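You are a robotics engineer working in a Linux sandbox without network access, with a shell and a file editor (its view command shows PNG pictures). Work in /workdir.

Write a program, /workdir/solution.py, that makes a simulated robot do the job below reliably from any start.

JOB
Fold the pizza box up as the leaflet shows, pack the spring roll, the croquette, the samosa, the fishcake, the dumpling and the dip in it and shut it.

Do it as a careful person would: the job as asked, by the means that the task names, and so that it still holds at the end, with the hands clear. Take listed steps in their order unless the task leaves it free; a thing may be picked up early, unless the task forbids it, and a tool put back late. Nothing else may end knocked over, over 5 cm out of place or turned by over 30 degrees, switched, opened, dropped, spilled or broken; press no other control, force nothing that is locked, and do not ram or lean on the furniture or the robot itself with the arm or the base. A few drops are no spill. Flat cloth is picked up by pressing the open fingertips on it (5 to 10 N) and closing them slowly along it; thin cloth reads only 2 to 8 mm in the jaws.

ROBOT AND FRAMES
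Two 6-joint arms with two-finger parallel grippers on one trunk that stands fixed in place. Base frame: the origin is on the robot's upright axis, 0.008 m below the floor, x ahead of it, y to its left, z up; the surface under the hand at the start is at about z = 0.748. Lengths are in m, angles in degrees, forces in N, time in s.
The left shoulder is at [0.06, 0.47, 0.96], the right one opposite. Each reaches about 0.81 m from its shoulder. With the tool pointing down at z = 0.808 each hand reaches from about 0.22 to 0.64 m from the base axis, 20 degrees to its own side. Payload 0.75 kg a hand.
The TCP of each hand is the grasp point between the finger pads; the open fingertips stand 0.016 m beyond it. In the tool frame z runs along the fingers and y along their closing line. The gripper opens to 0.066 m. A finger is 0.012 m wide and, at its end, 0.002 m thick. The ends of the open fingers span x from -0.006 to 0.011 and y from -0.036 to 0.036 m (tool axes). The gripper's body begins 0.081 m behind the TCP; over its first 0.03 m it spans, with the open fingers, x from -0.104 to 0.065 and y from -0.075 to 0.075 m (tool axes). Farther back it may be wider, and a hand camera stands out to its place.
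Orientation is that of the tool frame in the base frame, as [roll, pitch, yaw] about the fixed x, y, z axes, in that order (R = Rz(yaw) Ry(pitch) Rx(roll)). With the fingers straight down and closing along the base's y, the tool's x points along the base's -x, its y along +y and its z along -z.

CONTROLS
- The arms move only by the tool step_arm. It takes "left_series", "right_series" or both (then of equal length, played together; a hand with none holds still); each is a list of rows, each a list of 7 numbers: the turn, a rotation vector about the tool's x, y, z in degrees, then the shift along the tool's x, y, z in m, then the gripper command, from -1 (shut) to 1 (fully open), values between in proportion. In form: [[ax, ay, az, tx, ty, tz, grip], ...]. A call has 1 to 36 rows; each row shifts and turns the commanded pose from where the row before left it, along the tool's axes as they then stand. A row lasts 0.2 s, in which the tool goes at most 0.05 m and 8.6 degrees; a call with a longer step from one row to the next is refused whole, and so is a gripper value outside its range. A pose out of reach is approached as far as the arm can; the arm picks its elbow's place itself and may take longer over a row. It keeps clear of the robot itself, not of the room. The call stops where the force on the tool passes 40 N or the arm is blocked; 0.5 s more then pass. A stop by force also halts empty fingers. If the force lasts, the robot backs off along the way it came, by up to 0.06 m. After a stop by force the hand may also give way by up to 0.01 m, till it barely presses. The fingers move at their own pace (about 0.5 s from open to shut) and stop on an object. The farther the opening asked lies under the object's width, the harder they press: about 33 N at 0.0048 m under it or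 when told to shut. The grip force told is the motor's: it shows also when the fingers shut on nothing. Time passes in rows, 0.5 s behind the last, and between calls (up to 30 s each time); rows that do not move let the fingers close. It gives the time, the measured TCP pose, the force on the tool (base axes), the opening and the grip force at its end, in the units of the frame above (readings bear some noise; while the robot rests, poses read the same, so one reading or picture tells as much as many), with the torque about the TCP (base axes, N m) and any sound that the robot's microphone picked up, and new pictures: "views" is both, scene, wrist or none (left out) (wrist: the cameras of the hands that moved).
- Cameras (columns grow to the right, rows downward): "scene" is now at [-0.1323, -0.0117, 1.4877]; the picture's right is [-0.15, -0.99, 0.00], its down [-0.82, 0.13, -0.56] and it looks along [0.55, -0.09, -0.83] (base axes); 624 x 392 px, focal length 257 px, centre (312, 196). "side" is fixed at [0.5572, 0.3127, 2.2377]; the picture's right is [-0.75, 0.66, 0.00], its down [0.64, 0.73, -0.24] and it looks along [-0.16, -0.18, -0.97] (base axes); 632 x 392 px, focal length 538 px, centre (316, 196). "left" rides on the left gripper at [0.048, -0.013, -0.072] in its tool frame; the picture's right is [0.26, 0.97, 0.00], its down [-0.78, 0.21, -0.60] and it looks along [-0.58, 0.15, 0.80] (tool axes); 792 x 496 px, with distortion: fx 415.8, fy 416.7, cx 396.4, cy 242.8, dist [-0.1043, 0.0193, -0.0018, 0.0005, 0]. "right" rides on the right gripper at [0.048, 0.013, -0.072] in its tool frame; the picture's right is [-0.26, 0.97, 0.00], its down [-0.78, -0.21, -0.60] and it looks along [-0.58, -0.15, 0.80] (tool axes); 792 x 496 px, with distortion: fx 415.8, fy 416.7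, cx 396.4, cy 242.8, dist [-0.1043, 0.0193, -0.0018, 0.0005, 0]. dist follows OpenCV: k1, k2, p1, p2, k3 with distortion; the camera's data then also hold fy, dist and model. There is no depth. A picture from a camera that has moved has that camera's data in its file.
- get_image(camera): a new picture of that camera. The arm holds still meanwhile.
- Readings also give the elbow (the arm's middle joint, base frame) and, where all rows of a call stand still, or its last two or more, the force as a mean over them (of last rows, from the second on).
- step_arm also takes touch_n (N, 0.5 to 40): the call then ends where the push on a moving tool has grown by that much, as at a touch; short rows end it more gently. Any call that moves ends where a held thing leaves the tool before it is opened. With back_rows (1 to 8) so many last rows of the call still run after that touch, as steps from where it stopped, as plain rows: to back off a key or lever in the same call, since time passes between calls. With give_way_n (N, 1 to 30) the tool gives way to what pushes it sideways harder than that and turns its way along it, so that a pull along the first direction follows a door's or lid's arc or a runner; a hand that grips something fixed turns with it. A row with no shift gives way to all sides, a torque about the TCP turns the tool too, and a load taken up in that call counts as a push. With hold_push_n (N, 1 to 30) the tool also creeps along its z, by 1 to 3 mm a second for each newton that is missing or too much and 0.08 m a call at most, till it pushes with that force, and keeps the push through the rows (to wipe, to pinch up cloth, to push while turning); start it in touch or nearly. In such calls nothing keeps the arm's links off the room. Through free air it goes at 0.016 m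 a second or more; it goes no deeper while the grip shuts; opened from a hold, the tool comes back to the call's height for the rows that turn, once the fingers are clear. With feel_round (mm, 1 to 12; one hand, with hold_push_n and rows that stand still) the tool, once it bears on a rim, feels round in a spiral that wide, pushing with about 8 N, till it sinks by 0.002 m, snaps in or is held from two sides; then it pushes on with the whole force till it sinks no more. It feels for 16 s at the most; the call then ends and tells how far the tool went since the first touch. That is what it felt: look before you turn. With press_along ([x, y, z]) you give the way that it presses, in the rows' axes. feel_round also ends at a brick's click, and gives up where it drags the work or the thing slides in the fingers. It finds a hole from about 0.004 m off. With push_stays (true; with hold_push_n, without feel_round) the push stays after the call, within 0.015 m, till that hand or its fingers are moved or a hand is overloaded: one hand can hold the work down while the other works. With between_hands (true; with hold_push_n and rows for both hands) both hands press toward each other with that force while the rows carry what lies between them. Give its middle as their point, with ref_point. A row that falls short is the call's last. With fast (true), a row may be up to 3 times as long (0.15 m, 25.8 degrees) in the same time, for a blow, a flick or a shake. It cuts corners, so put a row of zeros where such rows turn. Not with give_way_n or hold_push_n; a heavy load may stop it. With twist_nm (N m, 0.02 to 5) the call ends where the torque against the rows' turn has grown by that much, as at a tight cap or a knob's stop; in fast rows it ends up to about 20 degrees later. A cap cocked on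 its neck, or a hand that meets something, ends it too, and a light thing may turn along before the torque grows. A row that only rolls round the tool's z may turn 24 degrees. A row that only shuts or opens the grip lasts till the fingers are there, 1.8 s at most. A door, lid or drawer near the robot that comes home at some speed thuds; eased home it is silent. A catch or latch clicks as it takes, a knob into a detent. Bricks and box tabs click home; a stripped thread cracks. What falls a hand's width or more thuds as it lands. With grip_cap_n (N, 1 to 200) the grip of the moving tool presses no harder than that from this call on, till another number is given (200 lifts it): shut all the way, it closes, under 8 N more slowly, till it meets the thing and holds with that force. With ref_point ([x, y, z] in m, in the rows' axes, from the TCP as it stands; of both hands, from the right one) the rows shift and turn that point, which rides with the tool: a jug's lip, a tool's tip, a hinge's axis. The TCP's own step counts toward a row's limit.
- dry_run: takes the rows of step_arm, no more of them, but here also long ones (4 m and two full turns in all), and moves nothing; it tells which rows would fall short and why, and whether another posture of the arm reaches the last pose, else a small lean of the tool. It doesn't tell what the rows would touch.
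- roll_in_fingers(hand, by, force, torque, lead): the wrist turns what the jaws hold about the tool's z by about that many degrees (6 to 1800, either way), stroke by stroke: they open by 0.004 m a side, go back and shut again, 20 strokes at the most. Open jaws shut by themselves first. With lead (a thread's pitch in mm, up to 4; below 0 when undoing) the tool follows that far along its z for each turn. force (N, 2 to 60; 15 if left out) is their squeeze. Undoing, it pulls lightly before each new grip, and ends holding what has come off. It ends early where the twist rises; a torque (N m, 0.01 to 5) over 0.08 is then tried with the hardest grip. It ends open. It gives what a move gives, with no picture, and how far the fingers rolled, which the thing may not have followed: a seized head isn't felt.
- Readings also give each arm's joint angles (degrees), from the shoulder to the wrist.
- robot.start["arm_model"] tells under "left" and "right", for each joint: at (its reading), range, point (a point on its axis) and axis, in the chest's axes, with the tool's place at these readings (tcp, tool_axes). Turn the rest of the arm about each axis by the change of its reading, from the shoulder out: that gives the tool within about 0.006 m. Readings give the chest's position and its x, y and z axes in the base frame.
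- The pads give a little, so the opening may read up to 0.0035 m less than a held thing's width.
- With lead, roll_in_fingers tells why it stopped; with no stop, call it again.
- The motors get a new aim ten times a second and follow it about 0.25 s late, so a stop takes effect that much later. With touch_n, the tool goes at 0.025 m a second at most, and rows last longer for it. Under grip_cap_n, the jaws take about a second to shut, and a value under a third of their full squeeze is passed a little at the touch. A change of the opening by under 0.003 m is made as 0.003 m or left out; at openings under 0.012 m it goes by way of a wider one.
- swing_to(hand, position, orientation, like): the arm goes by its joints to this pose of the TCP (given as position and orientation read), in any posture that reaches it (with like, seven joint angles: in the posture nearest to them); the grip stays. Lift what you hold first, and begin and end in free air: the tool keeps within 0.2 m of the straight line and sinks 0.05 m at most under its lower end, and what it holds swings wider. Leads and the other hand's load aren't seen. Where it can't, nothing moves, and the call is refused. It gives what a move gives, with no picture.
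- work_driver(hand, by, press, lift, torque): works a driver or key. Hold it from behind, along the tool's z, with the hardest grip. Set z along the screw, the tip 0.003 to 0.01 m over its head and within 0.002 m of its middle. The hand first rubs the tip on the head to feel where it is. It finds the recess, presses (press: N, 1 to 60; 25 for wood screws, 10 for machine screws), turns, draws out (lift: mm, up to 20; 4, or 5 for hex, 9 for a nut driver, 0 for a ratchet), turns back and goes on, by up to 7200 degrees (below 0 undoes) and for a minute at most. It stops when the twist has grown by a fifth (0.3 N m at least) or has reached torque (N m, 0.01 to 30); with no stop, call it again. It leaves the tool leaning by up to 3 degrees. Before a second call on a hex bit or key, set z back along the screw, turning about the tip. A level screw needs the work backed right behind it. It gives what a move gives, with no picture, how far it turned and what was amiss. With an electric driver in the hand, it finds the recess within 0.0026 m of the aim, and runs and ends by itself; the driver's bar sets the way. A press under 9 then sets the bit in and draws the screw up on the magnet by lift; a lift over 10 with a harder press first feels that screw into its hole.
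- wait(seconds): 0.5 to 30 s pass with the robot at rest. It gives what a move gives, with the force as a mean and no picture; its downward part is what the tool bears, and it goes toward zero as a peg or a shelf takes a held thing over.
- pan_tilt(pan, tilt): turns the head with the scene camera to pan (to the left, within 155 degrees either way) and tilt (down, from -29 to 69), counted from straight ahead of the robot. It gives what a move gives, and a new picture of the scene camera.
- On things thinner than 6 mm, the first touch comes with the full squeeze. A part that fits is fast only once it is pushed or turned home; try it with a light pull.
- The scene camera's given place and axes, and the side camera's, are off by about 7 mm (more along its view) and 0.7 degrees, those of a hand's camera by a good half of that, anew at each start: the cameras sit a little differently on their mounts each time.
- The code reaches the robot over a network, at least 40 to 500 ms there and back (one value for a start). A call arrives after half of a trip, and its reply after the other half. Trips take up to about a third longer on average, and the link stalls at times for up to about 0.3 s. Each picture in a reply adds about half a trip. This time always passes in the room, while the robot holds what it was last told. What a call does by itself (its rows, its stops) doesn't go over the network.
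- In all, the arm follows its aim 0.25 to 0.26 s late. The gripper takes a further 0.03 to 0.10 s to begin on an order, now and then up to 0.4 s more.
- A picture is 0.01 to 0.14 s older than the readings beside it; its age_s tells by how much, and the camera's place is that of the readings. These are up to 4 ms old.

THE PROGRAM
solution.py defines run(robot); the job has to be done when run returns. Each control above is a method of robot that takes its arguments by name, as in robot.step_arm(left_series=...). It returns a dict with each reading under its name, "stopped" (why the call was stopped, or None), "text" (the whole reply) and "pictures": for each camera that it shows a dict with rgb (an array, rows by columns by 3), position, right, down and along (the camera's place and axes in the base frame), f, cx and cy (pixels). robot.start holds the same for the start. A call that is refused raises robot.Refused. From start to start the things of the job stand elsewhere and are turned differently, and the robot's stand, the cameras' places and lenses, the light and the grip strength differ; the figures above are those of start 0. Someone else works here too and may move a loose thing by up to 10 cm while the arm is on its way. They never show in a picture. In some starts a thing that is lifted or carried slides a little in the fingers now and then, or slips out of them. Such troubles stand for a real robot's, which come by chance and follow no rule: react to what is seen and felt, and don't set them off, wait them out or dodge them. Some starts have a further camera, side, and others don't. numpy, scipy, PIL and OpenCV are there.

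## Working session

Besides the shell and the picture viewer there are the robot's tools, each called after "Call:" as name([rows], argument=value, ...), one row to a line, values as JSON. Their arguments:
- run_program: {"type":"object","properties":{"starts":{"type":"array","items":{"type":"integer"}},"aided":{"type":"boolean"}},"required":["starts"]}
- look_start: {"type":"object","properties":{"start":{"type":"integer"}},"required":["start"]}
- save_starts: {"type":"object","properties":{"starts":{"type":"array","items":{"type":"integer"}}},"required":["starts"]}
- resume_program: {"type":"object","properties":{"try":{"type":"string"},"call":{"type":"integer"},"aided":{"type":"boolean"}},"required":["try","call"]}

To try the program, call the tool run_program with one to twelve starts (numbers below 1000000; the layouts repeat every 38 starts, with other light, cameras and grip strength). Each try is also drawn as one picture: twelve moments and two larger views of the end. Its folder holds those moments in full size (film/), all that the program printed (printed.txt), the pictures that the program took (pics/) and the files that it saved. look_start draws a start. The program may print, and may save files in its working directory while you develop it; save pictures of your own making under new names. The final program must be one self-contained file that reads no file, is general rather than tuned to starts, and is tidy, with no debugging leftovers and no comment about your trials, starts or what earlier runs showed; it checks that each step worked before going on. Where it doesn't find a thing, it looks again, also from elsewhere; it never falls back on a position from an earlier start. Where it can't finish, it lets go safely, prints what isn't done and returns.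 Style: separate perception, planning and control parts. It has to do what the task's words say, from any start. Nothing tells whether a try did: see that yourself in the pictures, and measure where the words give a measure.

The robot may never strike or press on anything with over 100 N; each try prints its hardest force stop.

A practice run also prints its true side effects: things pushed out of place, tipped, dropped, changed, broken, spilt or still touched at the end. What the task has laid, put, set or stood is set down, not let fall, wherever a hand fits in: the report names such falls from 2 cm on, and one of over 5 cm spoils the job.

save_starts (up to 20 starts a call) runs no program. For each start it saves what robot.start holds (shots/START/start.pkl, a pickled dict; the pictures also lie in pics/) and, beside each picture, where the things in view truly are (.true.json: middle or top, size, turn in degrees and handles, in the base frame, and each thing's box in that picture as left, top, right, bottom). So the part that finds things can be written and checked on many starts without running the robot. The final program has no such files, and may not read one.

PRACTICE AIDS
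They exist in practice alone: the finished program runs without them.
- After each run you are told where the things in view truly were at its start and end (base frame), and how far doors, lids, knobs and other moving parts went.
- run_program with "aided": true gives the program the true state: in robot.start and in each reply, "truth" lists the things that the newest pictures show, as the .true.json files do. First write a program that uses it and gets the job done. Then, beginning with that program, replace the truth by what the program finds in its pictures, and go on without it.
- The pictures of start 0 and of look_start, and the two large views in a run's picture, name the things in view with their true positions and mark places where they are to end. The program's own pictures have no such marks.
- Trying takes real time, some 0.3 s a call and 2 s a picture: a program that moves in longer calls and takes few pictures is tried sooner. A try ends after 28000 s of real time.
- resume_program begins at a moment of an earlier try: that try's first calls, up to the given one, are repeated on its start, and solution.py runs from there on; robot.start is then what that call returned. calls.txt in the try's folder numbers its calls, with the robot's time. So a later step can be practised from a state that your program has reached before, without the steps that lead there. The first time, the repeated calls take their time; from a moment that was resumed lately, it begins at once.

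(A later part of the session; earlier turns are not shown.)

```bash
cd /workdir; cat src/a_geom.py src/b_model.py
```

```text
"""Folds a flat pizza box blank, packs six foods in it and shuts it.

The parts, in this order: geometry, models of the robot and the things,
perception, planning, and control (one arm, then the job).
"""

import re
from collections import namedtuple
from functools import cache, cached_property, partial
from itertools import combinations, product

import cv2
import numpy as np
from scipy.ndimage import distance_transform_edt, label, map_coordinates
from scipy.optimize import least_squares
from scipy.sparse.csgraph import shortest_path
from scipy.spatial import ConvexHull
from scipy.spatial.distance import cdist
from scipy.spatial.transform import Rotation


class Setback(Exception):
    """Something could not be found, planned or done."""


# ===========================================================================
# Geometry (metres and degrees; poses are 4 x 4 matrices or stacks of them)
# ===========================================================================

X, Y, Z = np.eye(3)
SAME = np.eye(4)


def unit(v):
    v = np.asarray(v, float)
    return v / np.maximum(np.linalg.norm(v, axis=-1, keepdims=True), 1e-12)


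def shift(x=0.0, y=0.0, z=0.0):
    pose = np.tile(SAME, np.broadcast(x, y, z).shape + (1, 1))
    pose[..., 0, 3], pose[..., 1, 3], pose[..., 2, 3] = x, y, z
    return pose


def turn(axis, degrees):
    x, y, z = axis
    cross = np.array([[0, -z, y, 0], [z, 0, -x, 0], [-y, x, 0, 0], [0, 0, 0, 0]])
    angle = np.radians(np.asarray(degrees, float))[..., None, None]
    return SAME + np.sin(angle) * cross + (1 - np.cos(angle)) * (cross @ cross)


def flat_pose(x, y, z, yaw):
    return shift(x, y, z) @ turn(Z, yaw)


def step_pose(step):
    """Pose from a rotation vector and a shift."""
    pose = shift(*step[3:])
    pose[:3, :3] = cv2.Rodrigues(np.radians(step[:3]))[0]
    return pose


def step_of(pose):
    return np.r_[Rotation.from_matrix(pose[:3, :3]).as_rotvec(degrees=True), pose[:3, 3]]


def axes(z, x):
    """Orientation with the given z axis whose x axis lies nearest to the given one."""
    z = unit(z)
    x = unit(x - z * np.dot(x, z))
    pose = SAME.copy()
    pose[:3, :3] = np.column_stack([x, np.cross(z, x), z])
    return pose


def inverse(pose):
    return np.linalg.inv(pose)


def place(pose):
    return pose[..., :3, 3]


def yaw_of(pose):
    return np.degrees(np.arctan2(pose[..., 1, 0], pose[..., 0, 0]))


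def apply(pose, points):
    """Takes rows of points from a frame to its parent."""
    return np.asarray(points, float) @ pose[..., :3, :3].swapaxes(-1, -2) + pose[..., None, :3, 3]


def between(start, end, metres, degrees):
    """Poses after start up to end, no farther apart than the given shift and turn."""
    step = step_of(inverse(start) @ end)
    count = int(np.ceil(max(np.linalg.norm(step[3:]) / metres, np.linalg.norm(step[:3]) / degrees, 1)))
    return [start @ step_pose(step * (i + 1) / count) for i in range(count)]


def is_near(pose, other):
    return len(between(pose, other, 0.02, 8)) == 1


def rectangle(x, y):
    return np.array([(x, -y), (x, y), (-x, y), (-x, -y)])


def circle(radius, corners=12):
    angles = np.arange(corners) * 2 * np.pi / corners
    return radius * np.column_stack([np.cos(angles), np.sin(angles)])


def at_height(outline, z):
    return np.column_stack([outline, np.full(len(outline), z)])


def rim_of(outline, spacing):
    """Points along the sides of an anticlockwise outline, and the outward direction at each."""
    points, outward = [], []
    corners = at_height(outline, 0)
    for a, b in zip(corners, np.roll(corners, -1, 0)):
        count = int(np.linalg.norm(b - a) / spacing)
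        points += [a + (b - a) * (i + 0.5) / count for i in range(count)]
        outward += [np.cross(unit(b - a), Z)] * count
    return np.reshape(points, (-1, 3)), np.reshape(outward, (-1, 3))


class Solid:
    """A convex body, given by the planes of its faces."""

    def __init__(self, planes):
        self.planes = planes

    @classmethod
    def prism(cls, outline, low, high):
        hull = ConvexHull(np.vstack([at_height(outline, low), at_height(outline, high)]))
        return cls(np.unique(hull.equations.round(7) + 0.0, axis=0))

    def at(self, frame):
        return Solid(self.planes @ inverse(frame))

    def heights(self, points):
        """How far the points lie above each face; the first axis counts the faces."""
        flat = self.planes[:, :3] @ points.reshape(-1, 3).T + self.planes[:, 3:]
        return flat.reshape(-1, *points.shape[:-1])

    def distance(self, points):
        return self.heights(points).max(0)

    def hit(self, origin, rays):
        """How far along each unit ray from the origin the body is met."""
        closing = -self.planes[:, :3] @ rays.T
        closing[abs(closing) < 1e-12] = 1e-12
        crossing = self.heights(origin[None]) / closing
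        enters = np.where(closing > 0, crossing, 0).max(0)
        leaves = np.where(closing < 0, crossing, np.inf).min(0)
        return np.where((enters < leaves) & (leaves > 0), enters, np.inf)


def depth_behind(solids, origin, points):
    """How far behind each point the line of sight first meets a solid; negative where the point is hidden."""
    ranges = np.linalg.norm(points - origin, axis=1)
    rays = (points - origin) / ranges[:, None]
    return np.min([solid.hit(origin, rays) for solid in solids], axis=0) - ranges


# ===========================================================================
# Model: the robot
# ===========================================================================
# Hand poses are those of the point midway between the fingertips, with the tool's axes.

HANDS = ("left", "right")
OTHER = {"left": "right", "right": "left"}
SIGN = {"left": 1, "right": -1, "near": -1, "far": 1}
SHOULDER = {side: np.array([0.06, 0.47 * SIGN[side], 0.96]) for side in HANDS}
UPPER_ARM, FOREARM = np.array([0.0595, 0, 0.3]), 0.3
CROOK = np.degrees(np.arctan2(UPPER_ARM[0], UPPER_ARM[2]))
TIP = shift(0.0027, 0, 0.016)  # the fingertips in the tool frame
WRIST_TO_TIP = shift(z=0.1997) @ TIP
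FULL_GAP = 0.066
DOWN = turn(Y, 180)
JOINT_LOW = np.array([-170, -100, CROOK + 12, -170, 10, -174])  # short of the stops and of singular postures
JOINT_HIGH = np.array([170, 68, 172, 170, 125, 174])
CAMERA_MOUNT = {side: shift(0.0457, -0.0127 * SIGN[side], -0.0885)
                @ axes((-0.5767, 0.1527 * SIGN[side], 0.8026), np.array([0.2559 * SIGN[side], 0.9667, 0]))
                for side in HANDS}

# Balls (x, y, z, radius) that fill the hand; those of a finger ride on its jaw.
FINGER_BALLS = np.array([(0, 0.001, -0.003, 0.003), (0, 0.002, -0.015, 0.006)] + [
    (s * x, y, z, r) for s in (1, -1)
    for x, y, z, r in ((0.007, 0.005, -0.03, 0.007), (0.011, 0.01, -0.046, 0.009), (0.015, 0.015, -0.066, 0.013))])
HAND_BALLS = np.vstack([
    FINGER_BALLS, FINGER_BALLS * [1, -1, 1, 1],
    [(x, s * y, z, 0.014) for x in (-0.012, 0.012) for s in (1, -1) for y, z in ((0.025, -0.1), (0.064, -0.108))],
    [(0.051, 0.012, -0.101, 0.013), (0.051, -0.012, -0.101, 0.013), (-0.092, 0, -0.136, 0.03),
     (-0.02, 0, -0.136, 0.033), (0, 0, -0.175, 0.043), (0, 0, -0.216, 0.04)]])
BALL_JAW = np.r_[np.repeat([0.5, -0.5], len(FINGER_BALLS)), np.zeros(len(HAND_BALLS) - 2 * len(FINGER_BALLS))]
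LINK_SHARES = np.linspace(0, 1, 7)[1:, None]
BALL_RADII = np.r_[HAND_BALLS[:, 3], np.full(2 * len(LINK_SHARES), 0.042)]

PLATFORM = Solid.prism([(-0.18, 0.77), (0.18, 0.77), (0.18, 0.809), (0.179, 0.81), (-0.18, 0.81)], -0.62, 0.62).at(turn(X, 90))
ROBOT_BODY = [PLATFORM] + [Solid.prism(circle(radius, 8) + SHOULDER[side][:2], 0.8, top)
                           for side in HANDS for radius, top in ((0.105, 0.9), (0.06, 1.0))]


def arm_chain(side, q):
    """Elbow, wrist and hand pose at the joint angles q."""
    q = np.moveaxis(q, -1, 0)
    elbow = shift(*SHOULDER[side]) @ turn(Z, q[0]) @ turn(Y, q[1]) @ shift(*UPPER_ARM)
    wrist = elbow @ turn(Y, q[2]) @ shift(z=FOREARM)
    return place(elbow), place(wrist), wrist @ turn(Z, q[3]) @ turn(Y, q[4]) @ turn(Z, q[5]) @ WRIST_TO_TIP


def forward(side, q):
    return arm_chain(side, q)[2]


def joints_for(side, hand):
    """Elbow-up joint angles for a hand pose; beyond its reach the elbow comes out overstretched."""
    x, y, z = np.moveaxis(place(hand @ inverse(WRIST_TO_TIP)) - SHOULDER[side], -1, 0)
    upper = np.linalg.norm(UPPER_ARM)
    cosine = (x * x + y * y + z * z - upper ** 2 - FOREARM ** 2) / (2 * upper * FOREARM)
    bend = np.arccos(np.clip(cosine, -1, 1)) - np.arccosh(np.maximum(cosine, 1))
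    lean = np.arctan2(np.hypot(x, y), z) - np.arctan2(FOREARM * np.sin(bend), upper + FOREARM * np.cos(bend))
    waist, lean, bend = np.degrees([np.arctan2(y, x), lean, bend])
    m = turn(Y, -lean - bend) @ turn(Z, -waist) @ hand
    wrist = np.degrees([np.arctan2(m[..., 1, 2], m[..., 0, 2]), np.arccos(np.clip(m[..., 2, 2], -1, 1)),
                        np.arctan2(m[..., 2, 1], -m[..., 2, 0])])
    return np.stack([waist, lean - CROOK, bend + CROOK, *wrist], -1)


def hand_balls(hand, gap):
    return apply(hand, HAND_BALLS[:, :3] + np.multiply.outer(gap, BALL_JAW)[..., None] * Y)


def arm_balls(side, q, gap):
    """Middles of the balls of BALL_RADII: hand, forearm and upper arm."""
    elbow, wrist, hand = arm_chain(side, q)
    links = [a[..., None, :] + LINK_SHARES * (b - a)[..., None, :] for a, b in ((wrist, elbow), (elbow, SHOULDER[side]))]
    return np.concatenate([hand_balls(hand, gap), *links], -2)


def read_joints(reply, side):
    """Joint angles that go with the hand pose which the motors report."""
    roll, pitch, yaw = reply[f"{side}_orientation"]
    return joints_for(side, flat_pose(*reply[f"{side}_position"], yaw) @ turn(Y, pitch) @ turn(X, roll) @ TIP)


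# ===========================================================================
# Model: the box
# ===========================================================================
# The box frame lies in the middle of the floor panel, half way through the card, with y
# toward the lid and x away from the robot. Outlines are given as on the flat blank.

CARD = 0.003
HALF_WIDTH, HALF_LENGTH, WALL_HEIGHT = 0.1015, 0.1067, 0.0514
Panel = namedtuple("Panel", "parent crease width outline solid")


def box_panels():
    panels = {}

    def add(name, parent, crease, outward, outline):
        outline = np.array(outline)[ConvexHull(outline).vertices]
        panels[name] = Panel(parent, shift(*crease) @ axes(Z, outward), ((outline - crease) @ outward[:2]).max(),
                             outline, Solid.prism(outline, -CARD / 2, CARD / 2))

    def across(name, parent, outward, inner, outer):
        add(name, parent, (0, inner[1]), outward, [(s * x, y) for x, y in (inner, outer) for s in (1, -1)])

    across("floor", None, Y, (HALF_WIDTH, -HALF_LENGTH), (HALF_WIDTH, HALF_LENGTH))
    across("front wall", "floor", -Y, (0.103, -HALF_LENGTH), (0.103, -0.1578))
    across("wall top", "front wall", -Y, (0.103, -0.1578), (0.0985, -0.1644))
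    across("inner wall", "wall top", -Y, (0.0985, -0.1644), (0.0965, -0.2127))
    across("back wall", "floor", Y, (0.102, HALF_LENGTH), (0.102, 0.158))
    across("lid", "back wall", Y, (0.0965, 0.158), (0.0965, 0.36))
    across("lid flap", "lid", Y, (0.093, 0.36), (0.083, 0.403))
    for name in "near", "far":
        s = np.array([SIGN[name], 1])
        add(f"{name} tab", "inner wall", s * (0.056, -0.2127), -Y,
            s * [(0.038, -0.2127), (0.041, -0.2155), (0.072, -0.2155), (0.075, -0.2127)])
        add(f"{name} side", "floor", s * (HALF_WIDTH, 0), s[0] * X,
            s * [(HALF_WIDTH, -0.1032), (0.1529, -0.1032), (0.1529, 0.1032), (HALF_WIDTH, 0.1032)])
        for end, e in ("front", s * (1, -1)), ("back", s):
            add(f"{name} {end} ear", f"{name} side", e * (0.1285, 0.1032), e[1] * Y,
                e * [(0.1055, 0.1032), (0.1515, 0.1032), (0.1515, 0.1415), (0.142, 0.1612), (0.1055, 0.1612)])
        add(f"{name} wing", "lid", s * (0.0965, 0.273), s[0] * X,
            s * [(0.0965, 0.163), (0.113, 0.1695), (0.122, 0.178), (0.132, 0.193), (0.141, 0.21),
                 (0.141, 0.337), (0.0965, 0.3535)])
    return panels


PANELS = box_panels()
SIDES = ("near side", "far side")
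EARS = ("near front ear", "far front ear", "near back ear", "far back ear")
FRONT = ("front wall", "wall top", "inner wall")
BACK = ("back wall", "lid")
WINGS = ("far wing", "near wing")


def carried_by(names):
    """The named panels and all that hang on them."""
    found = set(names)
    for name, panel in PANELS.items():
        if panel.parent in found:
            found.add(name)
    return found


class Box:
    """Where the box is and how far each panel is folded at its crease."""

    def __init__(self, frame, angles=None):
        self.frame = frame
        self.angles = dict.fromkeys(PANELS, 0.0) | (angles or {})

    def folded(self, angles):
        return Box(self.frame, self.angles | angles)

    def placed(self, frame):
        return Box(frame, self.angles)

    def crease(self, name, angle):
        """Frame in the middle of a crease: x runs out along the panel when folded by the angle, z is its inner face."""
        panel = PANELS[name]
        return self.panel_frame(panel.parent) @ panel.crease @ turn(-Y, angle)

    def panel_frame(self, name):
        """Takes a panel's points from the flat blank to the base frame."""
        if name == "floor":
            return self.frame
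        return self.crease(name, self.angles[name]) @ inverse(PANELS[name].crease)

    @cached_property
    def frames(self):
        return np.stack(np.broadcast_arrays(*[self.panel_frame(name) for name in PANELS]), -3)

    @cached_property
    def solids(self):
        return [panel.solid.at(frame) for panel, frame in zip(PANELS.values(), self.frames)]


# ===========================================================================
# Model: the other things (frames on the surface that they stand on)
# ===========================================================================

BOARD_OUTLINE, BOARD_HEIGHT = rectangle(0.095, 0.155), 0.01
BOARD = Solid.prism(BOARD_OUTLINE, -0.05, BOARD_HEIGHT)

# The leaflet is a tent. Its frame lies in the middle of the printed face's foot, with x into the tent.
LEAFLET = Solid.prism([(0, 0), (0.193, 0), (0.0965, 0.265)], -0.21, 0.21).at(turn(X, 90))
LEAFLET_FACE = turn(Y, 20) @ axes(-X, -Y)
LEAFLET_PICTURES = [rectangle(0.0358, 0.0358) + (0.0998, 0.0493),
                    np.array([(-0.0903, 0.0135), (-0.0447, 0.0505), (-0.0443, 0.0675), (-0.108, 0.0935),
                              (-0.154, 0.058), (-0.1545, 0.0405)]),
                    np.array([(0.153, 0.1265), (0.1875, 0.1515), (0.138, 0.1705), (0.1015, 0.1455)])]


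# A food's outline and height, the share of its height where it is widest, its colour (red over blue and over green,
# as logarithms, against the table's), the yaws that it can be told in, the turns of the hand that grip it well,
# and its place in the box.
Food = namedtuple("Food", "outline height widest tint yaws grips slot")


def rounded_bar(length, width):
    ends = circle(width / 2) @ turn(Z, 15)[:2, :2] * (0.6, 1.035)
    return ends + np.sign(ends) * (length / 2 - 0.29 * width, 0)


FOODS = {
    "spring roll": Food(rounded_bar(0.085, 0.027), 0.024, 0.5, (0.8, 0.31), range(0, 180, 4), (0, 180), (-0.036, 0.057)),
    "croquette": Food(rounded_bar(0.056, 0.029), 0.026, 0.5, (1.0, 0.43), range(0, 180, 4), (0, 180), (0.049, 0.057)),
    "samosa": Food(circle(1, 6)[:, ::-1] * np.tile([[0.03], [0.021]], (3, 1)), 0.02, 0.4, (0.8, 0.24), range(0, 120, 4),
                   range(0, 360, 60), (-0.04, 0.008)),
    "fishcake": Food(circle(0.0245), 0.018, 0.5, (0.8, 0.34), [0], range(0, 360, 30), (0.04, 0.008)),
    "dumpling": Food(circle(0.0225), 0.026, 0.45, (0.04, 0.0), [0], range(0, 360, 30), (0.04, -0.047)),
    "dip": Food(circle(0.0225), 0.031, 1.0, (-0.12, 0.0), [0], range(0, 360, 30), (-0.04, -0.047)),
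}
FOOD_SOLIDS = {name: Solid.prism(food.outline, -0.02, food.height) for name, food in FOODS.items()}


class World:
    """What is known of the things on the table."""

    def __init__(self, box, board, leaflet):
        self.box, self.board, self.leaflet = box, board, leaflet
        self.foods = {}  # frames by name
        self.table_map = None

    @property
    def table_height(self):
        return self.board[2, 3]
```

```bash
cd /workdir; cat src/d_plan.py src/e_arm.py
```

```text
# ===========================================================================
# Planning: hand poses against the box
# ===========================================================================
# A spin of 1 or -1 picks one of the two ways round that the hand can take the same grip.

def pry_pose(name, along, spin, box, inside, height, lean, gap):
    """One fingertip stands so far inside a crease; the other reaches out over the panel and is raised by the lean."""
    return (Box(box.frame).crease(name, 0) @ shift(-inside, along, height) @ turn(-Y, lean) @ shift(gap / 2)
            @ axes(-Z, spin * Y))


def grip_pose(name, along, pitch, spin, box, angle, radius, back=0.0):
    """The jaws lie on both faces of a panel folded by the angle; the fingers point at the crease, less the pitch."""
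    return box.crease(name, angle) @ shift(radius, along) @ turn(Z, pitch) @ shift(back) @ axes(-X, spin * Y)


def poke_pose(x, roll, box, y, z, lean, offset=0.0):
    """The hand leans toward the front about a point of the box frame; the jaws' middle lies the offset behind it."""
    return box.frame @ shift(x, y, z) @ turn(X, lean) @ shift(y=offset) @ turn(Z, roll) @ DOWN


def lid_point(wall, lid, reach):
    """y and z, in the box frame, of a point on the lid's outer face at a distance from its crease."""
    return place(BLANK.folded({"back wall": wall}).crease("lid", lid) @ shift(reach, 0, -CARD))[..., 1:].T


SIGHT = 18  # degrees off the fingers' direction at which a hand's camera has its clearest view


def viewpoint(target, heading, tilt, distance):
    """Hand pose from which its camera looks at the target."""
    return (shift(*target) @ turn(Z, heading) @ turn(-Y, tilt + SIGHT) @ shift(z=distance) @ turn(Y, SIGHT) @ DOWN
            @ shift(*-place(CAMERA_MOUNT["left"]) * (1, 0, 1)))


def rest_pose(side, target):
    """Hand pose out of the other arm's way, with the target in sight."""
    spot = SHOULDER[side] + (0.23, -0.04 * SIGN[side], 0.08)
    x, y, z = target - spot - 0.09 * Z
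    heading, tilt = np.degrees([np.arctan2(y, x), np.arctan2(np.hypot(x, y), -z)])
    return flat_pose(*spot, heading) @ turn(-Y, np.clip(tilt - SIGHT, 0, 35)) @ DOWN


SURVEY_POSES = {"left": [flat_pose(x, y, 1.04, yaw) @ DOWN for x, y, yaw in
                         ((0.3, 0.2, 0), (0.34, 0.28, 60), (0.3, 0.42, 0), (0.34, 0.45, -90))],
                "right": [flat_pose(x, y, 1.04, yaw) @ DOWN for x, y, yaw in
                          ((0.26, -0.16, 0), (0.29, -0.35, 40), (0.39, -0.36, 90))]}


# ===========================================================================
# Planning: the ways in which each piece of work can be done
# ===========================================================================
# A task is a list of options. An option is a tuple of ways that are all needed, the working hand's first.

BLANK = Box(SAME)
TRAY = BLANK.folded(dict.fromkeys(SIDES + EARS + FRONT, 90))
PRESS_DEPTH = 0.02  # how far below the fingertips the command of a pressing hand lies


class Way:
    """One hand's part in a task.

    It has a pose function and, in the box frame, key poses (the first in free air) and points that the card sweeps.
    A hand that holds the box still does so at the second key pose, pressing down with some newtons.
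    """

    def __init__(self, side, pose, keys, gap, cost=0.0, sweep=(), press=0):
        self.side, self.pose, self.keys, self.gap, self.cost, self.press = side, pose, np.array(keys), gap, cost, press
        self.sweep = np.reshape(sweep, (-1, 3))


def sweep_of(box, name, angles):
    """Points that the card passes through as a crease is folded."""
    return np.vstack([apply(box.folded({name: np.array(angles)}).panel_frame(part), at_height(PANELS[part].outline, 0))
                      .reshape(-1, 3) for part in carried_by([name])])


def side_by_side(works, holds):
    """Those pairs of a working and a holding way whose hands keep clear of each other."""
    def apart(work, hold):
        spans = hand_balls(work.keys, work.gap)[:, :, None] - hand_balls(hold.keys[1], hold.gap)
        return (np.linalg.norm(spans, axis=-1) - HAND_BALLS[:, 3] - HAND_BALLS[:, 3:]).min()

    return [(work, hold) for work, hold in product(works, holds) if work.side != hold.side and apart(work, hold) > 0.015]


@cache
def pry_task(name, alongs=(0, -0.04, 0.04, -0.07, 0.07)):
    options = []
    for side, along, spin in product(HANDS, alongs, (1, -1)):
        pose = partial(pry_pose, name, along, spin)
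        keys = [pose(BLANK, *key, FULL_GAP) for key in
                ((-0.02, 0.06, -8), (0.012, -0.008, -5), (0.012, -PRESS_DEPTH, 0), (0.012, -PRESS_DEPTH, 30))]
        options.append((Way(side, pose, keys, FULL_GAP, 2 * abs(along), sweep_of(BLANK, name, [30])),))
    return options


def ear_root_task(ear):
    """Ways to pry a side up at the root of an ear, whose raised edge gives the finger a better hold."""
    side = PANELS[ear].parent
    return pry_task(side, (0.111 * PANELS[ear].crease[:3, 0] @ PANELS[side].crease[:3, 1],))


@cache
def ear_lift_task(side):
    return [lift + pry for ear in EARS if PANELS[ear].parent == side
            for lift, pry in product(pry_task(ear, (0,)), ear_root_task(ear))]


@cache
def side_fold_task(name):
    options = []
    for side, along, pitch, spin in product(HANDS, (0, -0.05, 0.05), (0, -20, 20), (1, -1)):
        pose = partial(grip_pose, name, along, pitch, spin)
        keys = [*shift(0.015 * SIGN[name.split()[0]]) @ pose(BLANK, 90, [0.075, 0.008]), *pose(BLANK, [75, 110, 143], 0.03)]
        options.append((Way(side, pose, keys, FULL_GAP, abs(along) + abs(pitch) / 200),))
    return options


@cache
def carry_ways(name):
    ways = []
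    for side, along, pitch, spin in product(HANDS, (0, -0.05, 0.05), (0, -30, 30), (1, -1)):
        pose = partial(grip_pose, name, along, pitch, spin)
        ways.append(Way(side, pose, pose(BLANK, 88, 0.025, [0.055, 0]), 0.045, abs(along) + abs(pitch) / 300))
    return ways


@cache
def pin_ways():
    """Ways to hold the blank still by pressing on a part that lies flat."""
    ways = []
    for side, y, lean in (("right", -0.125, 50), ("right", -0.135, 30), ("right", -0.19, 45), ("right", -0.2, 25),
                          ("left", 0.2, -25), ("left", 0.3, 0)):
        for x, roll in product((-0.07, 0, 0.07), (0, 90, 180, 270)):
            pose = partial(poke_pose, x, roll, y=y, lean=lean)
            ways.append(Way(side, pose, pose(BLANK, z=[0.05, CARD, -0.01]), 0.0, press=8))
    return ways


def twist_ways(box, name, sides, radius, height, slants, angles):
    """Ways to grip an upright panel from above, at a height over the middle of its crease, and turn it."""
    up = PANELS[name].crease[:3, 1] @ PANELS[PANELS[name].parent].crease[:3, 0]
    ways = []
    for side, (rank, slant), spin in product(sides, enumerate(slants), (1, -1)):
        pose = partial(grip_pose, name, up * height, up * (90 - slant), spin, radius=radius)
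        ways.append(Way(side, pose, [pose(box, angles[0], back=0.045), *pose(box, np.linspace(*angles, 7))], 0.035, rank / 20))
    return ways


@cache
def ear_task(name, start=0):
    return side_by_side(twist_ways(TRAY, name, HANDS, 0.04, 0.005, [0], (start, 160)), pin_ways())


def poke_ways(side, xs, rolls, keys, gap, sweep=()):
    poses = [partial(poke_pose, x, roll) for x, roll in product(xs, rolls)]
    return [Way(side, pose, [pose(BLANK, *key) for key in keys], gap, 2 * abs(pose.args[0] - xs[0]), sweep) for pose in poses]


@cache
def slide_ways():
    keys = [(0.07, 0.07, 0), (0.07, -0.008, 0)]
    return [way for side in HANDS for way in poke_ways(side, (0, -0.04, 0.04), (0, 180), keys, FULL_GAP)]


def hold_ways(side, name, ys, pitches, press):
    """Ways to hold the tray down by a side, the hand leaning toward the front by the pitch."""
    ways, s = [], SIGN[name.split()[0]]
    for y, pitch, spin in product(ys, pitches, (1, -1)):
        pose = partial(grip_pose, name, y * s, -pitch * s, spin)
        keys = [*pose(BLANK, 90, 0.03, [0.08, 0]), pose(BLANK, 90, 0.015)]
        ways.append(Way(side, pose, keys, 0.04, abs(y - ys[0]) + abs(pitch - pitches[0]) / 200, press=press))
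    return ways


@cache
def front_task():
    """The right hand rolls the front over while the left one holds the tray; then the left one pinches it home."""
    options = []
    for name, roll in zip(SIDES, (0, 180)):
        x = 0.068 * SIGN[name.split()[0]]
        wedges = poke_ways("right", [x], [roll], [(-0.228, 0.06, 30), (-0.222, 0.005, 32), (-0.207, 0.005, 38),
                                                  (-0.071, 0.053, 40, -0.025), (-0.102, 0.035, 40)], 0.0)
        pinches = poke_ways("left", [-x], [roll], [(-0.087, 0.085, 0), (-0.103, 0.006, 0)], 0.055)
        options += product(wedges, hold_ways("left", name, (0.04, 0), (0, -20, -35), 12), pinches)
    return options


@cache
def tray_ways():
    return [way for name in SIDES for way in hold_ways("right", name, [-0.05], (35, 25, 45), 15)]


def lid_at(box, wall, lid):
    return box.folded({"back wall": wall, "lid": lid})


# y, z and lean of shut fingers that go from the raised lid down behind it and push the back wall up.
BACK_WALL_PUSH = [(0.29, 0.16, -60), (0.29, 0.03, -48), (0.24, 0.017, -48), (0.17, 0.013, -48), (0.15, 0.014, -48),
                  (0.136, 0.023, -48), (0.122, 0.032, -48), (0.11, 0.036, -48)]


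@cache
def lid_lift_task():
    keys = [(0.425, 0.07, -35), (0.415, 0.005, -40), (0.388, 0.005, -42), (0.33, 0.16, -50), (0.1, 0.22, -60)]
    return list(product(poke_ways("left", (0, -0.05, 0.05), (0, 180), keys + BACK_WALL_PUSH, 0.0,
                                  sweep_of(TRAY, "back wall", [6, 12, 25, 50, 90])), tray_ways()))


@cache
def wing_task(name, wall=42, lid=35, start=0):
    return list(product(twist_ways(lid_at(TRAY, wall, lid), name, ["left"], 0.034, 0.055, (15, 10, 5, 0, -10), (start, 160)),
                        tray_ways()))


FLAP_FOLD = [(3, 25, 90), (3, 25, 142), (3, 25, 90), (25, 30, 88)]  # angles of back wall, lid and flap


@cache
def flap_task(wall=42, lid=35, flap=0):
    wall, lid, flap = np.transpose([(wall, lid, flap)] * 2 + FLAP_FOLD + FLAP_FOLD[-1:])
    works = []
    for along, pitch, spin in product((0, -0.04, 0.04), (0, -15, 15), (1, -1)):
        pose = partial(grip_pose, "lid flap", along, pitch, spin, radius=0.025)
        keys = pose(lid_at(TRAY, wall, lid), flap, back=np.r_[0.045, np.zeros(len(flap) - 2), 0.045])
        works.append(Way("left", pose, keys, 0.05, 2 * abs(along) + abs(pitch) / 150))
    return list(product(works, tray_ways()))


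@cache
def closing_task():
    """The left hand pushes the lid over from behind while the right one stops the box and tucks the flap in."""
    pushes = [(0.35, 0.1, -60), (0.11, 0.19, -60), *BACK_WALL_PUSH, (0.11, 0.036, -66, -0.033), (0.11, 0.036, -22, -0.033)]
    stops = [(-0.125, 0.1, 50), (-0.122, 0.042, 50), (-0.075, 0.05, 50)]
    return list(product(poke_ways("left", [0], (0, 180), pushes, 0.0), poke_ways("right", [0], (0, 180), stops, 0.0)))


def folds_left(box):
    """The folding tasks that the box still needs, in their order."""
    needs = [(task(name), name, angle) for name in SIDES
             for task, angle in ((ear_lift_task, 7), (pry_task, 40), (side_fold_task, 68))]
    needs += [(ear_task(name), name, 60) for name in EARS]
    needs += [(front_task(), "front wall", 70), (lid_lift_task(), "lid", 20)]
    needs += [(wing_task(name), name, 60) for name in WINGS] + [(flap_task(), "lid flap", 70)]
    return [task for task, name, angle in needs if box.angles[name] < angle]


# ===========================================================================
# Planning: choosing ways, places for the box and routes for the arms
# ===========================================================================

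def joint_margin(q):
    return np.minimum(q - JOINT_LOW, JOINT_HIGH - q).min(-1)


def joint_line(start, goal):
    return np.linspace(start, goal, int(np.max(abs(goal - start) / (3.5, 3.5, 5, 6, 6, 6))) + 2)[1:]


class Planner:
    """Rates poses by their ease: 1 with room to spare, 0 at the limit of the joints or of the free space."""

    def __init__(self, world, calibration):
        self.world, self.calibration = world, calibration

    def things(self):
        """What stands on the table besides the box, each with the distance to keep from it."""
        world = self.world
        return [(LEAFLET.at(world.leaflet), 0.015), (BOARD.at(world.board), 0.004)] + [
            (FOOD_SOLIDS[name].at(frame), 0.006) for name, frame in world.foods.items()]

    @staticmethod
    def clearance(balls, things):
        """How much room an arm has to spare; its upper arm may come near the robot's body."""
        lower = len(BALL_RADII) - len(LINK_SHARES)
        spare = [(solid.distance(balls) - BALL_RADII).min(-1) - margin for solid, margin in things]
        spare += [(solid.distance(balls) - BALL_RADII)[..., :lower].min(-1) - 0.016 for solid in ROBOT_BODY]
        return np.min(spare, axis=0)

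    def ease(self, side, poses, gap, things):
        q = joints_for(side, poses)
        return np.minimum(np.minimum(joint_margin(q - self.calibration.offsets[side]) / 10, 1),
                          self.clearance(arm_balls(side, q, gap), things) / 0.02)

    def on_map(self, layer, points):
        return map_coordinates(self.world.table_map[layer], np.moveaxis(TABLE_GRID.cells(points), -1, 0), order=1, cval=-1)

    def card_room(self, points):
        """How far the card is from touching something."""
        solids = [*ROBOT_BODY, LEAFLET.at(self.world.leaflet), BOARD.at(self.world.board @ shift(z=0.02))]
        return np.min([solid.distance(points).min(-1) for solid in solids], axis=0)

    def way_ease(self, way, frames):
        poses = frames[:, None] @ way.keys
        q = joints_for(way.side, poses)
        ease = np.minimum(joint_margin(q - self.calibration.offsets[way.side]).min(1) / 10, 1)
        ease[abs(np.diff(q, axis=1)).max((1, 2)) > 170] = -1
        able = ease > 0
        if able.any():
            poses = poses[able]
            limits = [self.ease(way.side, poses, way.gap, self.things()).min(1)]
            limits += list((self.on_map(0, place(poses[:, way.keys[:, 2, 3] < 0])).T - way.gap / 2) / 0.02)
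            if len(way.sweep):
                limits.append((self.card_room(apply(frames[able], way.sweep)) - 0.004) / 0.015)
            ease[able] = np.min(limits, axis=0)
        return ease

    def rate(self, task, frames):
        """The merit of each option with the box at each frame; it is negative where the option can't be done."""
        eases = {way: self.way_ease(way, frames) for way in set().union(*task)}
        return np.array([np.min([eases[way] for way in option], axis=0) * (1 - sum(way.cost for way in option))
                         for option in task])

    def choose(self, task, held=None):
        """The best option with the box where it is, if possible one that keeps the held way; None without any."""
        merits = self.rate(task, self.world.box.frame[None])[:, 0]
        best = np.argmax(merits + [held in option and merit > 0.2 for option, merit in zip(task, merits)])
        return task[best] if merits[best] > 0.12 else None

    def box_room(self, frames):
        """How much room the box has to spare at each frame."""
        box = self.world.box.placed(SAME)
        rim = np.flatnonzero(RIM_PARTS < len(PANELS))[::4]
        outline = np.vstack([moved(box.frames[RIM_PARTS[rim]], RIM_POINTS[rim]), sweep_of(box, "floor", [0])])
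        outline = apply(frames, outline[(abs(outline[:, 0]) > 0.09) | (abs(outline[:, 1]) > 0.1)])
        floor = apply(frames, at_height(0.8 * PANELS["floor"].outline, 0))
        return np.min([self.card_room(outline) - 0.012, self.on_map(1, outline).min(-1) - 0.012,
                       self.on_map(0, floor).min(-1)], axis=0)

    def find_move(self, tasks, ways, yaws):
        """Where to put the box for the first task and for as many of the following as may be, and the way to move it."""
        now = self.world.box.frame
        x, y, yaw = np.reshape(np.meshgrid(np.arange(0.25, 0.6, 0.012), np.arange(-0.2, 0.45, 0.025), yaws), (3, -1))
        frames = flat_pose(x, y, now[2, 3], yaw)
        steps = np.column_stack([x - now[0, 3], y - now[1, 3], yaw - yaw_of(now)])
        scores = -2 * np.hypot(steps[:, 0], steps[:, 1]) - abs(steps[:, 2]) / 200
        merit = np.clip(0.5 + self.box_room(frames) / 0.02, 0, 1)
        merit[merit < 0.5] = 0
        for rank, task in enumerate(tasks):
            able = merit > 0.2
            if not able.any():
                break
            merit[able] = np.minimum(merit[able], self.rate(task, frames[able]).max(0))
            scores += np.where(merit > 0.2, np.minimum(merit, 0.7) * (1 if rank else 3), 0 if rank else -np.inf)
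        even = np.linspace(0, 1, 11)
        early, late = np.minimum(2 * even, 1), np.maximum(2 * even - 1, 0)
        timings = [(even, even, even), *product((late, early), (early, late), (even, early, late))]
        for best, timing in product(np.argsort(-scores)[:min(np.isfinite(scores).sum(), 100)], timings):
            dx, dy, turned = steps[best, :, None] * timing
            path = shift(dx, dy) @ now @ turn(Z, turned)
            room = self.box_room(path)
            if room.min() > min(room[0], -0.002) - 0.002:
                merits = self.rate([(way,) for way in ways], path).min(1)
                if merits.max() > 0.12:
                    return ways[merits.argmax()], path
        raise Setback("there is no place to which the box can be moved for the next fold")

    def route(self, side, start, goal, gap, other_balls):
        """Joint angles from start to goal that keep the arm clear of everything."""
        table = Solid(np.array([[0, 0, 1, -self.world.table_height]]))
        things = [(solid, 0) for solid in [table, *self.world.box.solids, *[solid for solid, _ in self.things()]]]

        def room(q):
            balls = arm_balls(side, q, gap)
            spans = cdist(balls.reshape(-1, 3), other_balls).reshape(*balls.shape[:-1], -1)
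            return np.minimum(self.clearance(balls, things), ((spans - BALL_RADII).min(-1) - BALL_RADII).min(-1))

        ends = np.array([start, goal])
        end_room = room(ends).min()
        if room(joint_line(start, goal)).min() > min(0.03, end_room - 0.001):
            return joint_line(start, goal)
        raised = joints_for(side, shift(z=[0.03, 0.07, 0.12, 0.2, 0.3])[:, None] @ forward(side, ends)).reshape(-1, 6)
        drawn_in = [np.r_[q[0], bend, q[3:]] for q in ends for bend in ((-20, 90), (-10, 60), (-25, 120))]
        nodes = np.vstack([ends, raised[joint_margin(raised) > 0], drawn_in])
        costs, least = np.zeros((2, len(nodes), len(nodes)))
        for i, j in combinations(range(len(nodes)), 2):
            rooms = room(joint_line(nodes[i], nodes[j]))
            costs[i, j] = np.sum(1 + (np.maximum(0.04 - rooms, 0) / 0.012) ** 4)
            least[i, j] = least[j, i] = rooms.min()
        _, toward_goal = shortest_path(costs, directed=False, indices=1, return_predecessors=True)
        path, node = [], 0
        while node != 1:
            if least[node, toward_goal[node]] < min(0.004, end_room) - 0.003:
                raise Setback(f"the {side} arm has no free route")
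            path += list(joint_line(nodes[node], nodes[toward_goal[node]]))
            node = toward_goal[node]
        return path

    def viewpoints(self, side, targets, distance):
        """Joint angles at which a hand's camera looks at one of the targets from free space."""
        heading, tilt = np.reshape(np.meshgrid(np.arange(0, 360, 30), [-15, 5, 25]), (2, -1))
        poses = np.concatenate([viewpoint(target, heading, tilt, distance) for target in targets])
        things = self.things() + [(solid, 0.02) for solid in self.world.box.solids]
        return joints_for(side, poses[self.ease(side, poses, FULL_GAP, things) > 0.9])


def most_varied(stances, taken, count):
    """Picks joint angles that differ as much as can be from those taken and from each other."""
    picked = []
    while len(picked) < min(count, len(stances)):
        weights = np.array([1.5, 1.5, 1, 1.5, 1.5, 0.5])
        picked.append(stances[cdist(stances * weights, (taken + picked) * weights).min(1).argmax()])
    return picked


# ===========================================================================
# Control: the arms
# ===========================================================================

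JOINT_STIFFNESS = np.array([80, 220, 200, 80, 100, 20])  # N m a radian
MOST_ROWS = 36


class Rig:
    """The robot's arms and cameras, and its newest readings."""

    def __init__(self, robot):
        self.robot, self.reply, self.calibration = robot, robot.start, Calibration()
        self.arms = {side: Arm(self, side) for side in HANDS}
        self.sounds = []

    def call(self, control, **arguments):
        try:
            reply = getattr(self.robot, control)(**arguments)
        except self.robot.Refused as refusal:
            raise Setback(f"the robot refused {control}: {refusal}") from refusal
        self.sounds += re.findall(r"\w+", reply.get("heard", ""))
        return reply

    def wait(self, seconds):
        self.reply = self.call("wait", seconds=seconds)

    def views(self, cameras):
        self.wait(0.5)
        return [View(self.reply | self.call("get_image", camera=camera), camera, self.calibration) for camera in cameras]


class Arm:
    """Moves the true fingertips of one soft arm, allowing for sag, friction and wanted forces."""

    def __init__(self, rig, side):
        self.rig, self.side = rig, side
        self.trim = np.zeros(6)  # what is left of the following error, learnt on the way
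        self.heading = np.zeros(6)  # the way each joint last turned, from -1 to 1
        self.force, self.finger = np.zeros(3), 0
        self.gap_asked = FULL_GAP
        self.goal = self.read()  # joint angles as they should read
        self.command = forward(side, self.goal + self.give(self.goal)[0]) @ inverse(TIP)
        if np.linalg.norm(step_of(DOWN @ self.command)[:3]) < 3:
            self.command[:3, :3] = DOWN[:3, :3]

    def read(self):
        return read_joints(self.rig.reply, self.side)

    @property
    def offsets(self):
        return self.rig.calibration.offsets[self.side]

    @property
    def joints(self):
        return self.goal + self.offsets

    @property
    def aim(self):
        return forward(self.side, self.joints)

    @property
    def hand(self):
        return forward(self.side, self.read() + self.offsets)

    @property
    def gap(self):
        return self.rig.reply[f"{self.side}_finger_gap"]

    @property
    def balls(self):
        return arm_balls(self.side, self.joints, self.gap)

    def fingertip(self, finger):
        return place(self.hand @ shift(y=finger * self.gap / 2))

    def finger_toward(self, direction):
        return np.sign(self.aim[:3, 1] @ direction)

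    def give(self, q):
        """Lead that each joint needs against the arm's weight, and against its friction."""
        elbow, wrist, hand = arm_chain(self.side, q)
        load = (8.7 * elbow + 8.9 * wrist + 2.9 * place(hand) - 20.5 * SHOULDER[self.side]) @ turn(Z, q[0])[:3, 0]
        return np.array([0, 0.4 - 0.24 * load, -0.3, 0, 0, 0]), np.array([0.33, 0.11 * abs(load), 0.42, 0.05, 0.07, 0.3])

    def rows_to(self, q):
        """Rows that bring the read joint angles to q while the fingertips exert the present force."""
        self.heading = np.clip(self.heading + (q - self.goal) / 0.25, -1, 1)
        self.goal = q
        sag, friction = self.give(q)
        lead = friction * self.heading
        if self.force.any():
            points = place(forward(self.side, q + np.eye(7, 6) / 100) @ shift(y=self.finger * self.gap / 2))
            push = np.degrees((points[:6] - points[6]) @ self.force / np.radians(0.01) / JOINT_STIFFNESS)
            lead = push + np.where(lead * push < 0, lead * np.exp(-(push / friction) ** 2), lead)
        rows = []
        for pose in between(self.command, forward(self.side, q + sag + lead + self.trim) @ inverse(TIP), 0.049, 8.5):
            rows.append([*step_of(inverse(self.command) @ pose).tolist(), 2 * self.gap_asked / FULL_GAP - 1])
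            self.command = pose
        return rows

    def follow(self, path, gap=None, squeeze=None, push=None, finger=None):
        """Goes through true joint angles.

        The jaws go to the gap with the squeeze (N) at most. The push (N, base axes) is built up on the way,
        at the finger on that side of the tool's y axis or, with 0, at both. What is left out stays as it was.
        """
        self.gap_asked = self.gap_asked if gap is None else float(np.clip(gap, 0, FULL_GAP))
        self.finger = self.finger if finger is None else finger
        options = {} if squeeze is None else {"grip_cap_n": float(squeeze)}
        steps = list(zip(path, np.linspace(self.force, self.force if push is None else push, len(path) + 1)[1:]))
        while steps:
            rows, sources = [], []
            for i, (q, self.force) in enumerate(steps):
                rows += self.rows_to(q - self.offsets)
                sources += [i] * (len(rows) - len(sources))
                if len(rows) > MOST_ROWS - 4:
                    break
            self.rig.reply = reply = self.rig.call("step_arm", **{f"{self.side}_series": rows}, **options)
            trouble = reply["stopped"] or "".join(text for name, text in reply.items() if "out of reach" in name)
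            if not trouble:
                steps = steps[sources[-1] + 1:]
                continue
            self.take_stock()
            if "left the tool" not in trouble:
                self.force = np.zeros(3)
                raise Setback(f"the {self.side} arm was held up: {trouble}")
            steps = steps[sources[min(int(re.search(r"row (\d+)", trouble)[1]), len(rows)) - 1]:]

    def take_stock(self):
        """After a stop the robot commands the pose that it measures."""
        self.goal = self.read()
        self.command = forward(self.side, self.goal) @ inverse(TIP)
        self.trim = np.zeros(6)

    def move(self, *poses, metres=0.02, degrees=5, **options):
        """Goes straight from pose to pose, by at most the given metres and degrees a row."""
        steps = [step for pair in zip((self.aim, *poses), poses) for step in between(*pair, metres, degrees)]
        path = joints_for(self.side, np.array(steps))
        if joint_margin(path - self.offsets).min() < -4:
            raise Setback(f"a pose is out of the {self.side} arm's reach")
        self.follow(path, **options)

    def back_off(self, distance, **options):
        self.move(self.aim @ shift(z=-distance), **options)

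    def stay(self, rows=3, **options):
        self.follow([self.joints] * rows, **options)

    def settle(self, within=0.0015):
        """Takes up the following error in free air."""
        for _ in range(4):
            if np.linalg.norm(place(self.hand) - place(self.aim)) < within:
                return
            lag = self.goal - self.read()
            self.trim += lag * [0.8, 0.8, 0.8, 0.5, 0.5, 0.5]
            self.heading = np.clip(self.heading + lag / 0.15, -1, 1)
            self.stay(1)

    def press(self, push, finger=0):
        """Builds up a push on what the fingertips touch, at the depth where they are found to bear."""
        self.stay(push=0.4 * push, finger=finger)
        short = (self.fingertip(finger) - place(self.aim @ shift(y=finger * self.gap / 2))) @ unit(push)
        self.move(*[shift(*short * unit(push)) @ self.aim] * 3, push=push)

    def shut(self, squeeze):
        """Closes the jaws till they come to rest."""
        for _ in range(6):
            before = self.gap
            self.stay(4, gap=0, squeeze=squeeze)
            if self.gap < CARD or self.gap > before - 0.0005:
                return

    def grip_card(self):
        self.shut(25)
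        if not 0.0008 < self.gap < 0.012:
            raise Setback(f"the {self.side} hand missed the card")

    def let_go(self, gap):
        """Stops pushing before the jaws open, so that the fingers neither jump nor drag."""
        if self.force.any():
            self.move(*[shift(z=0.003) @ self.aim] * 2, push=0)
        self.stay(gap=gap)
```

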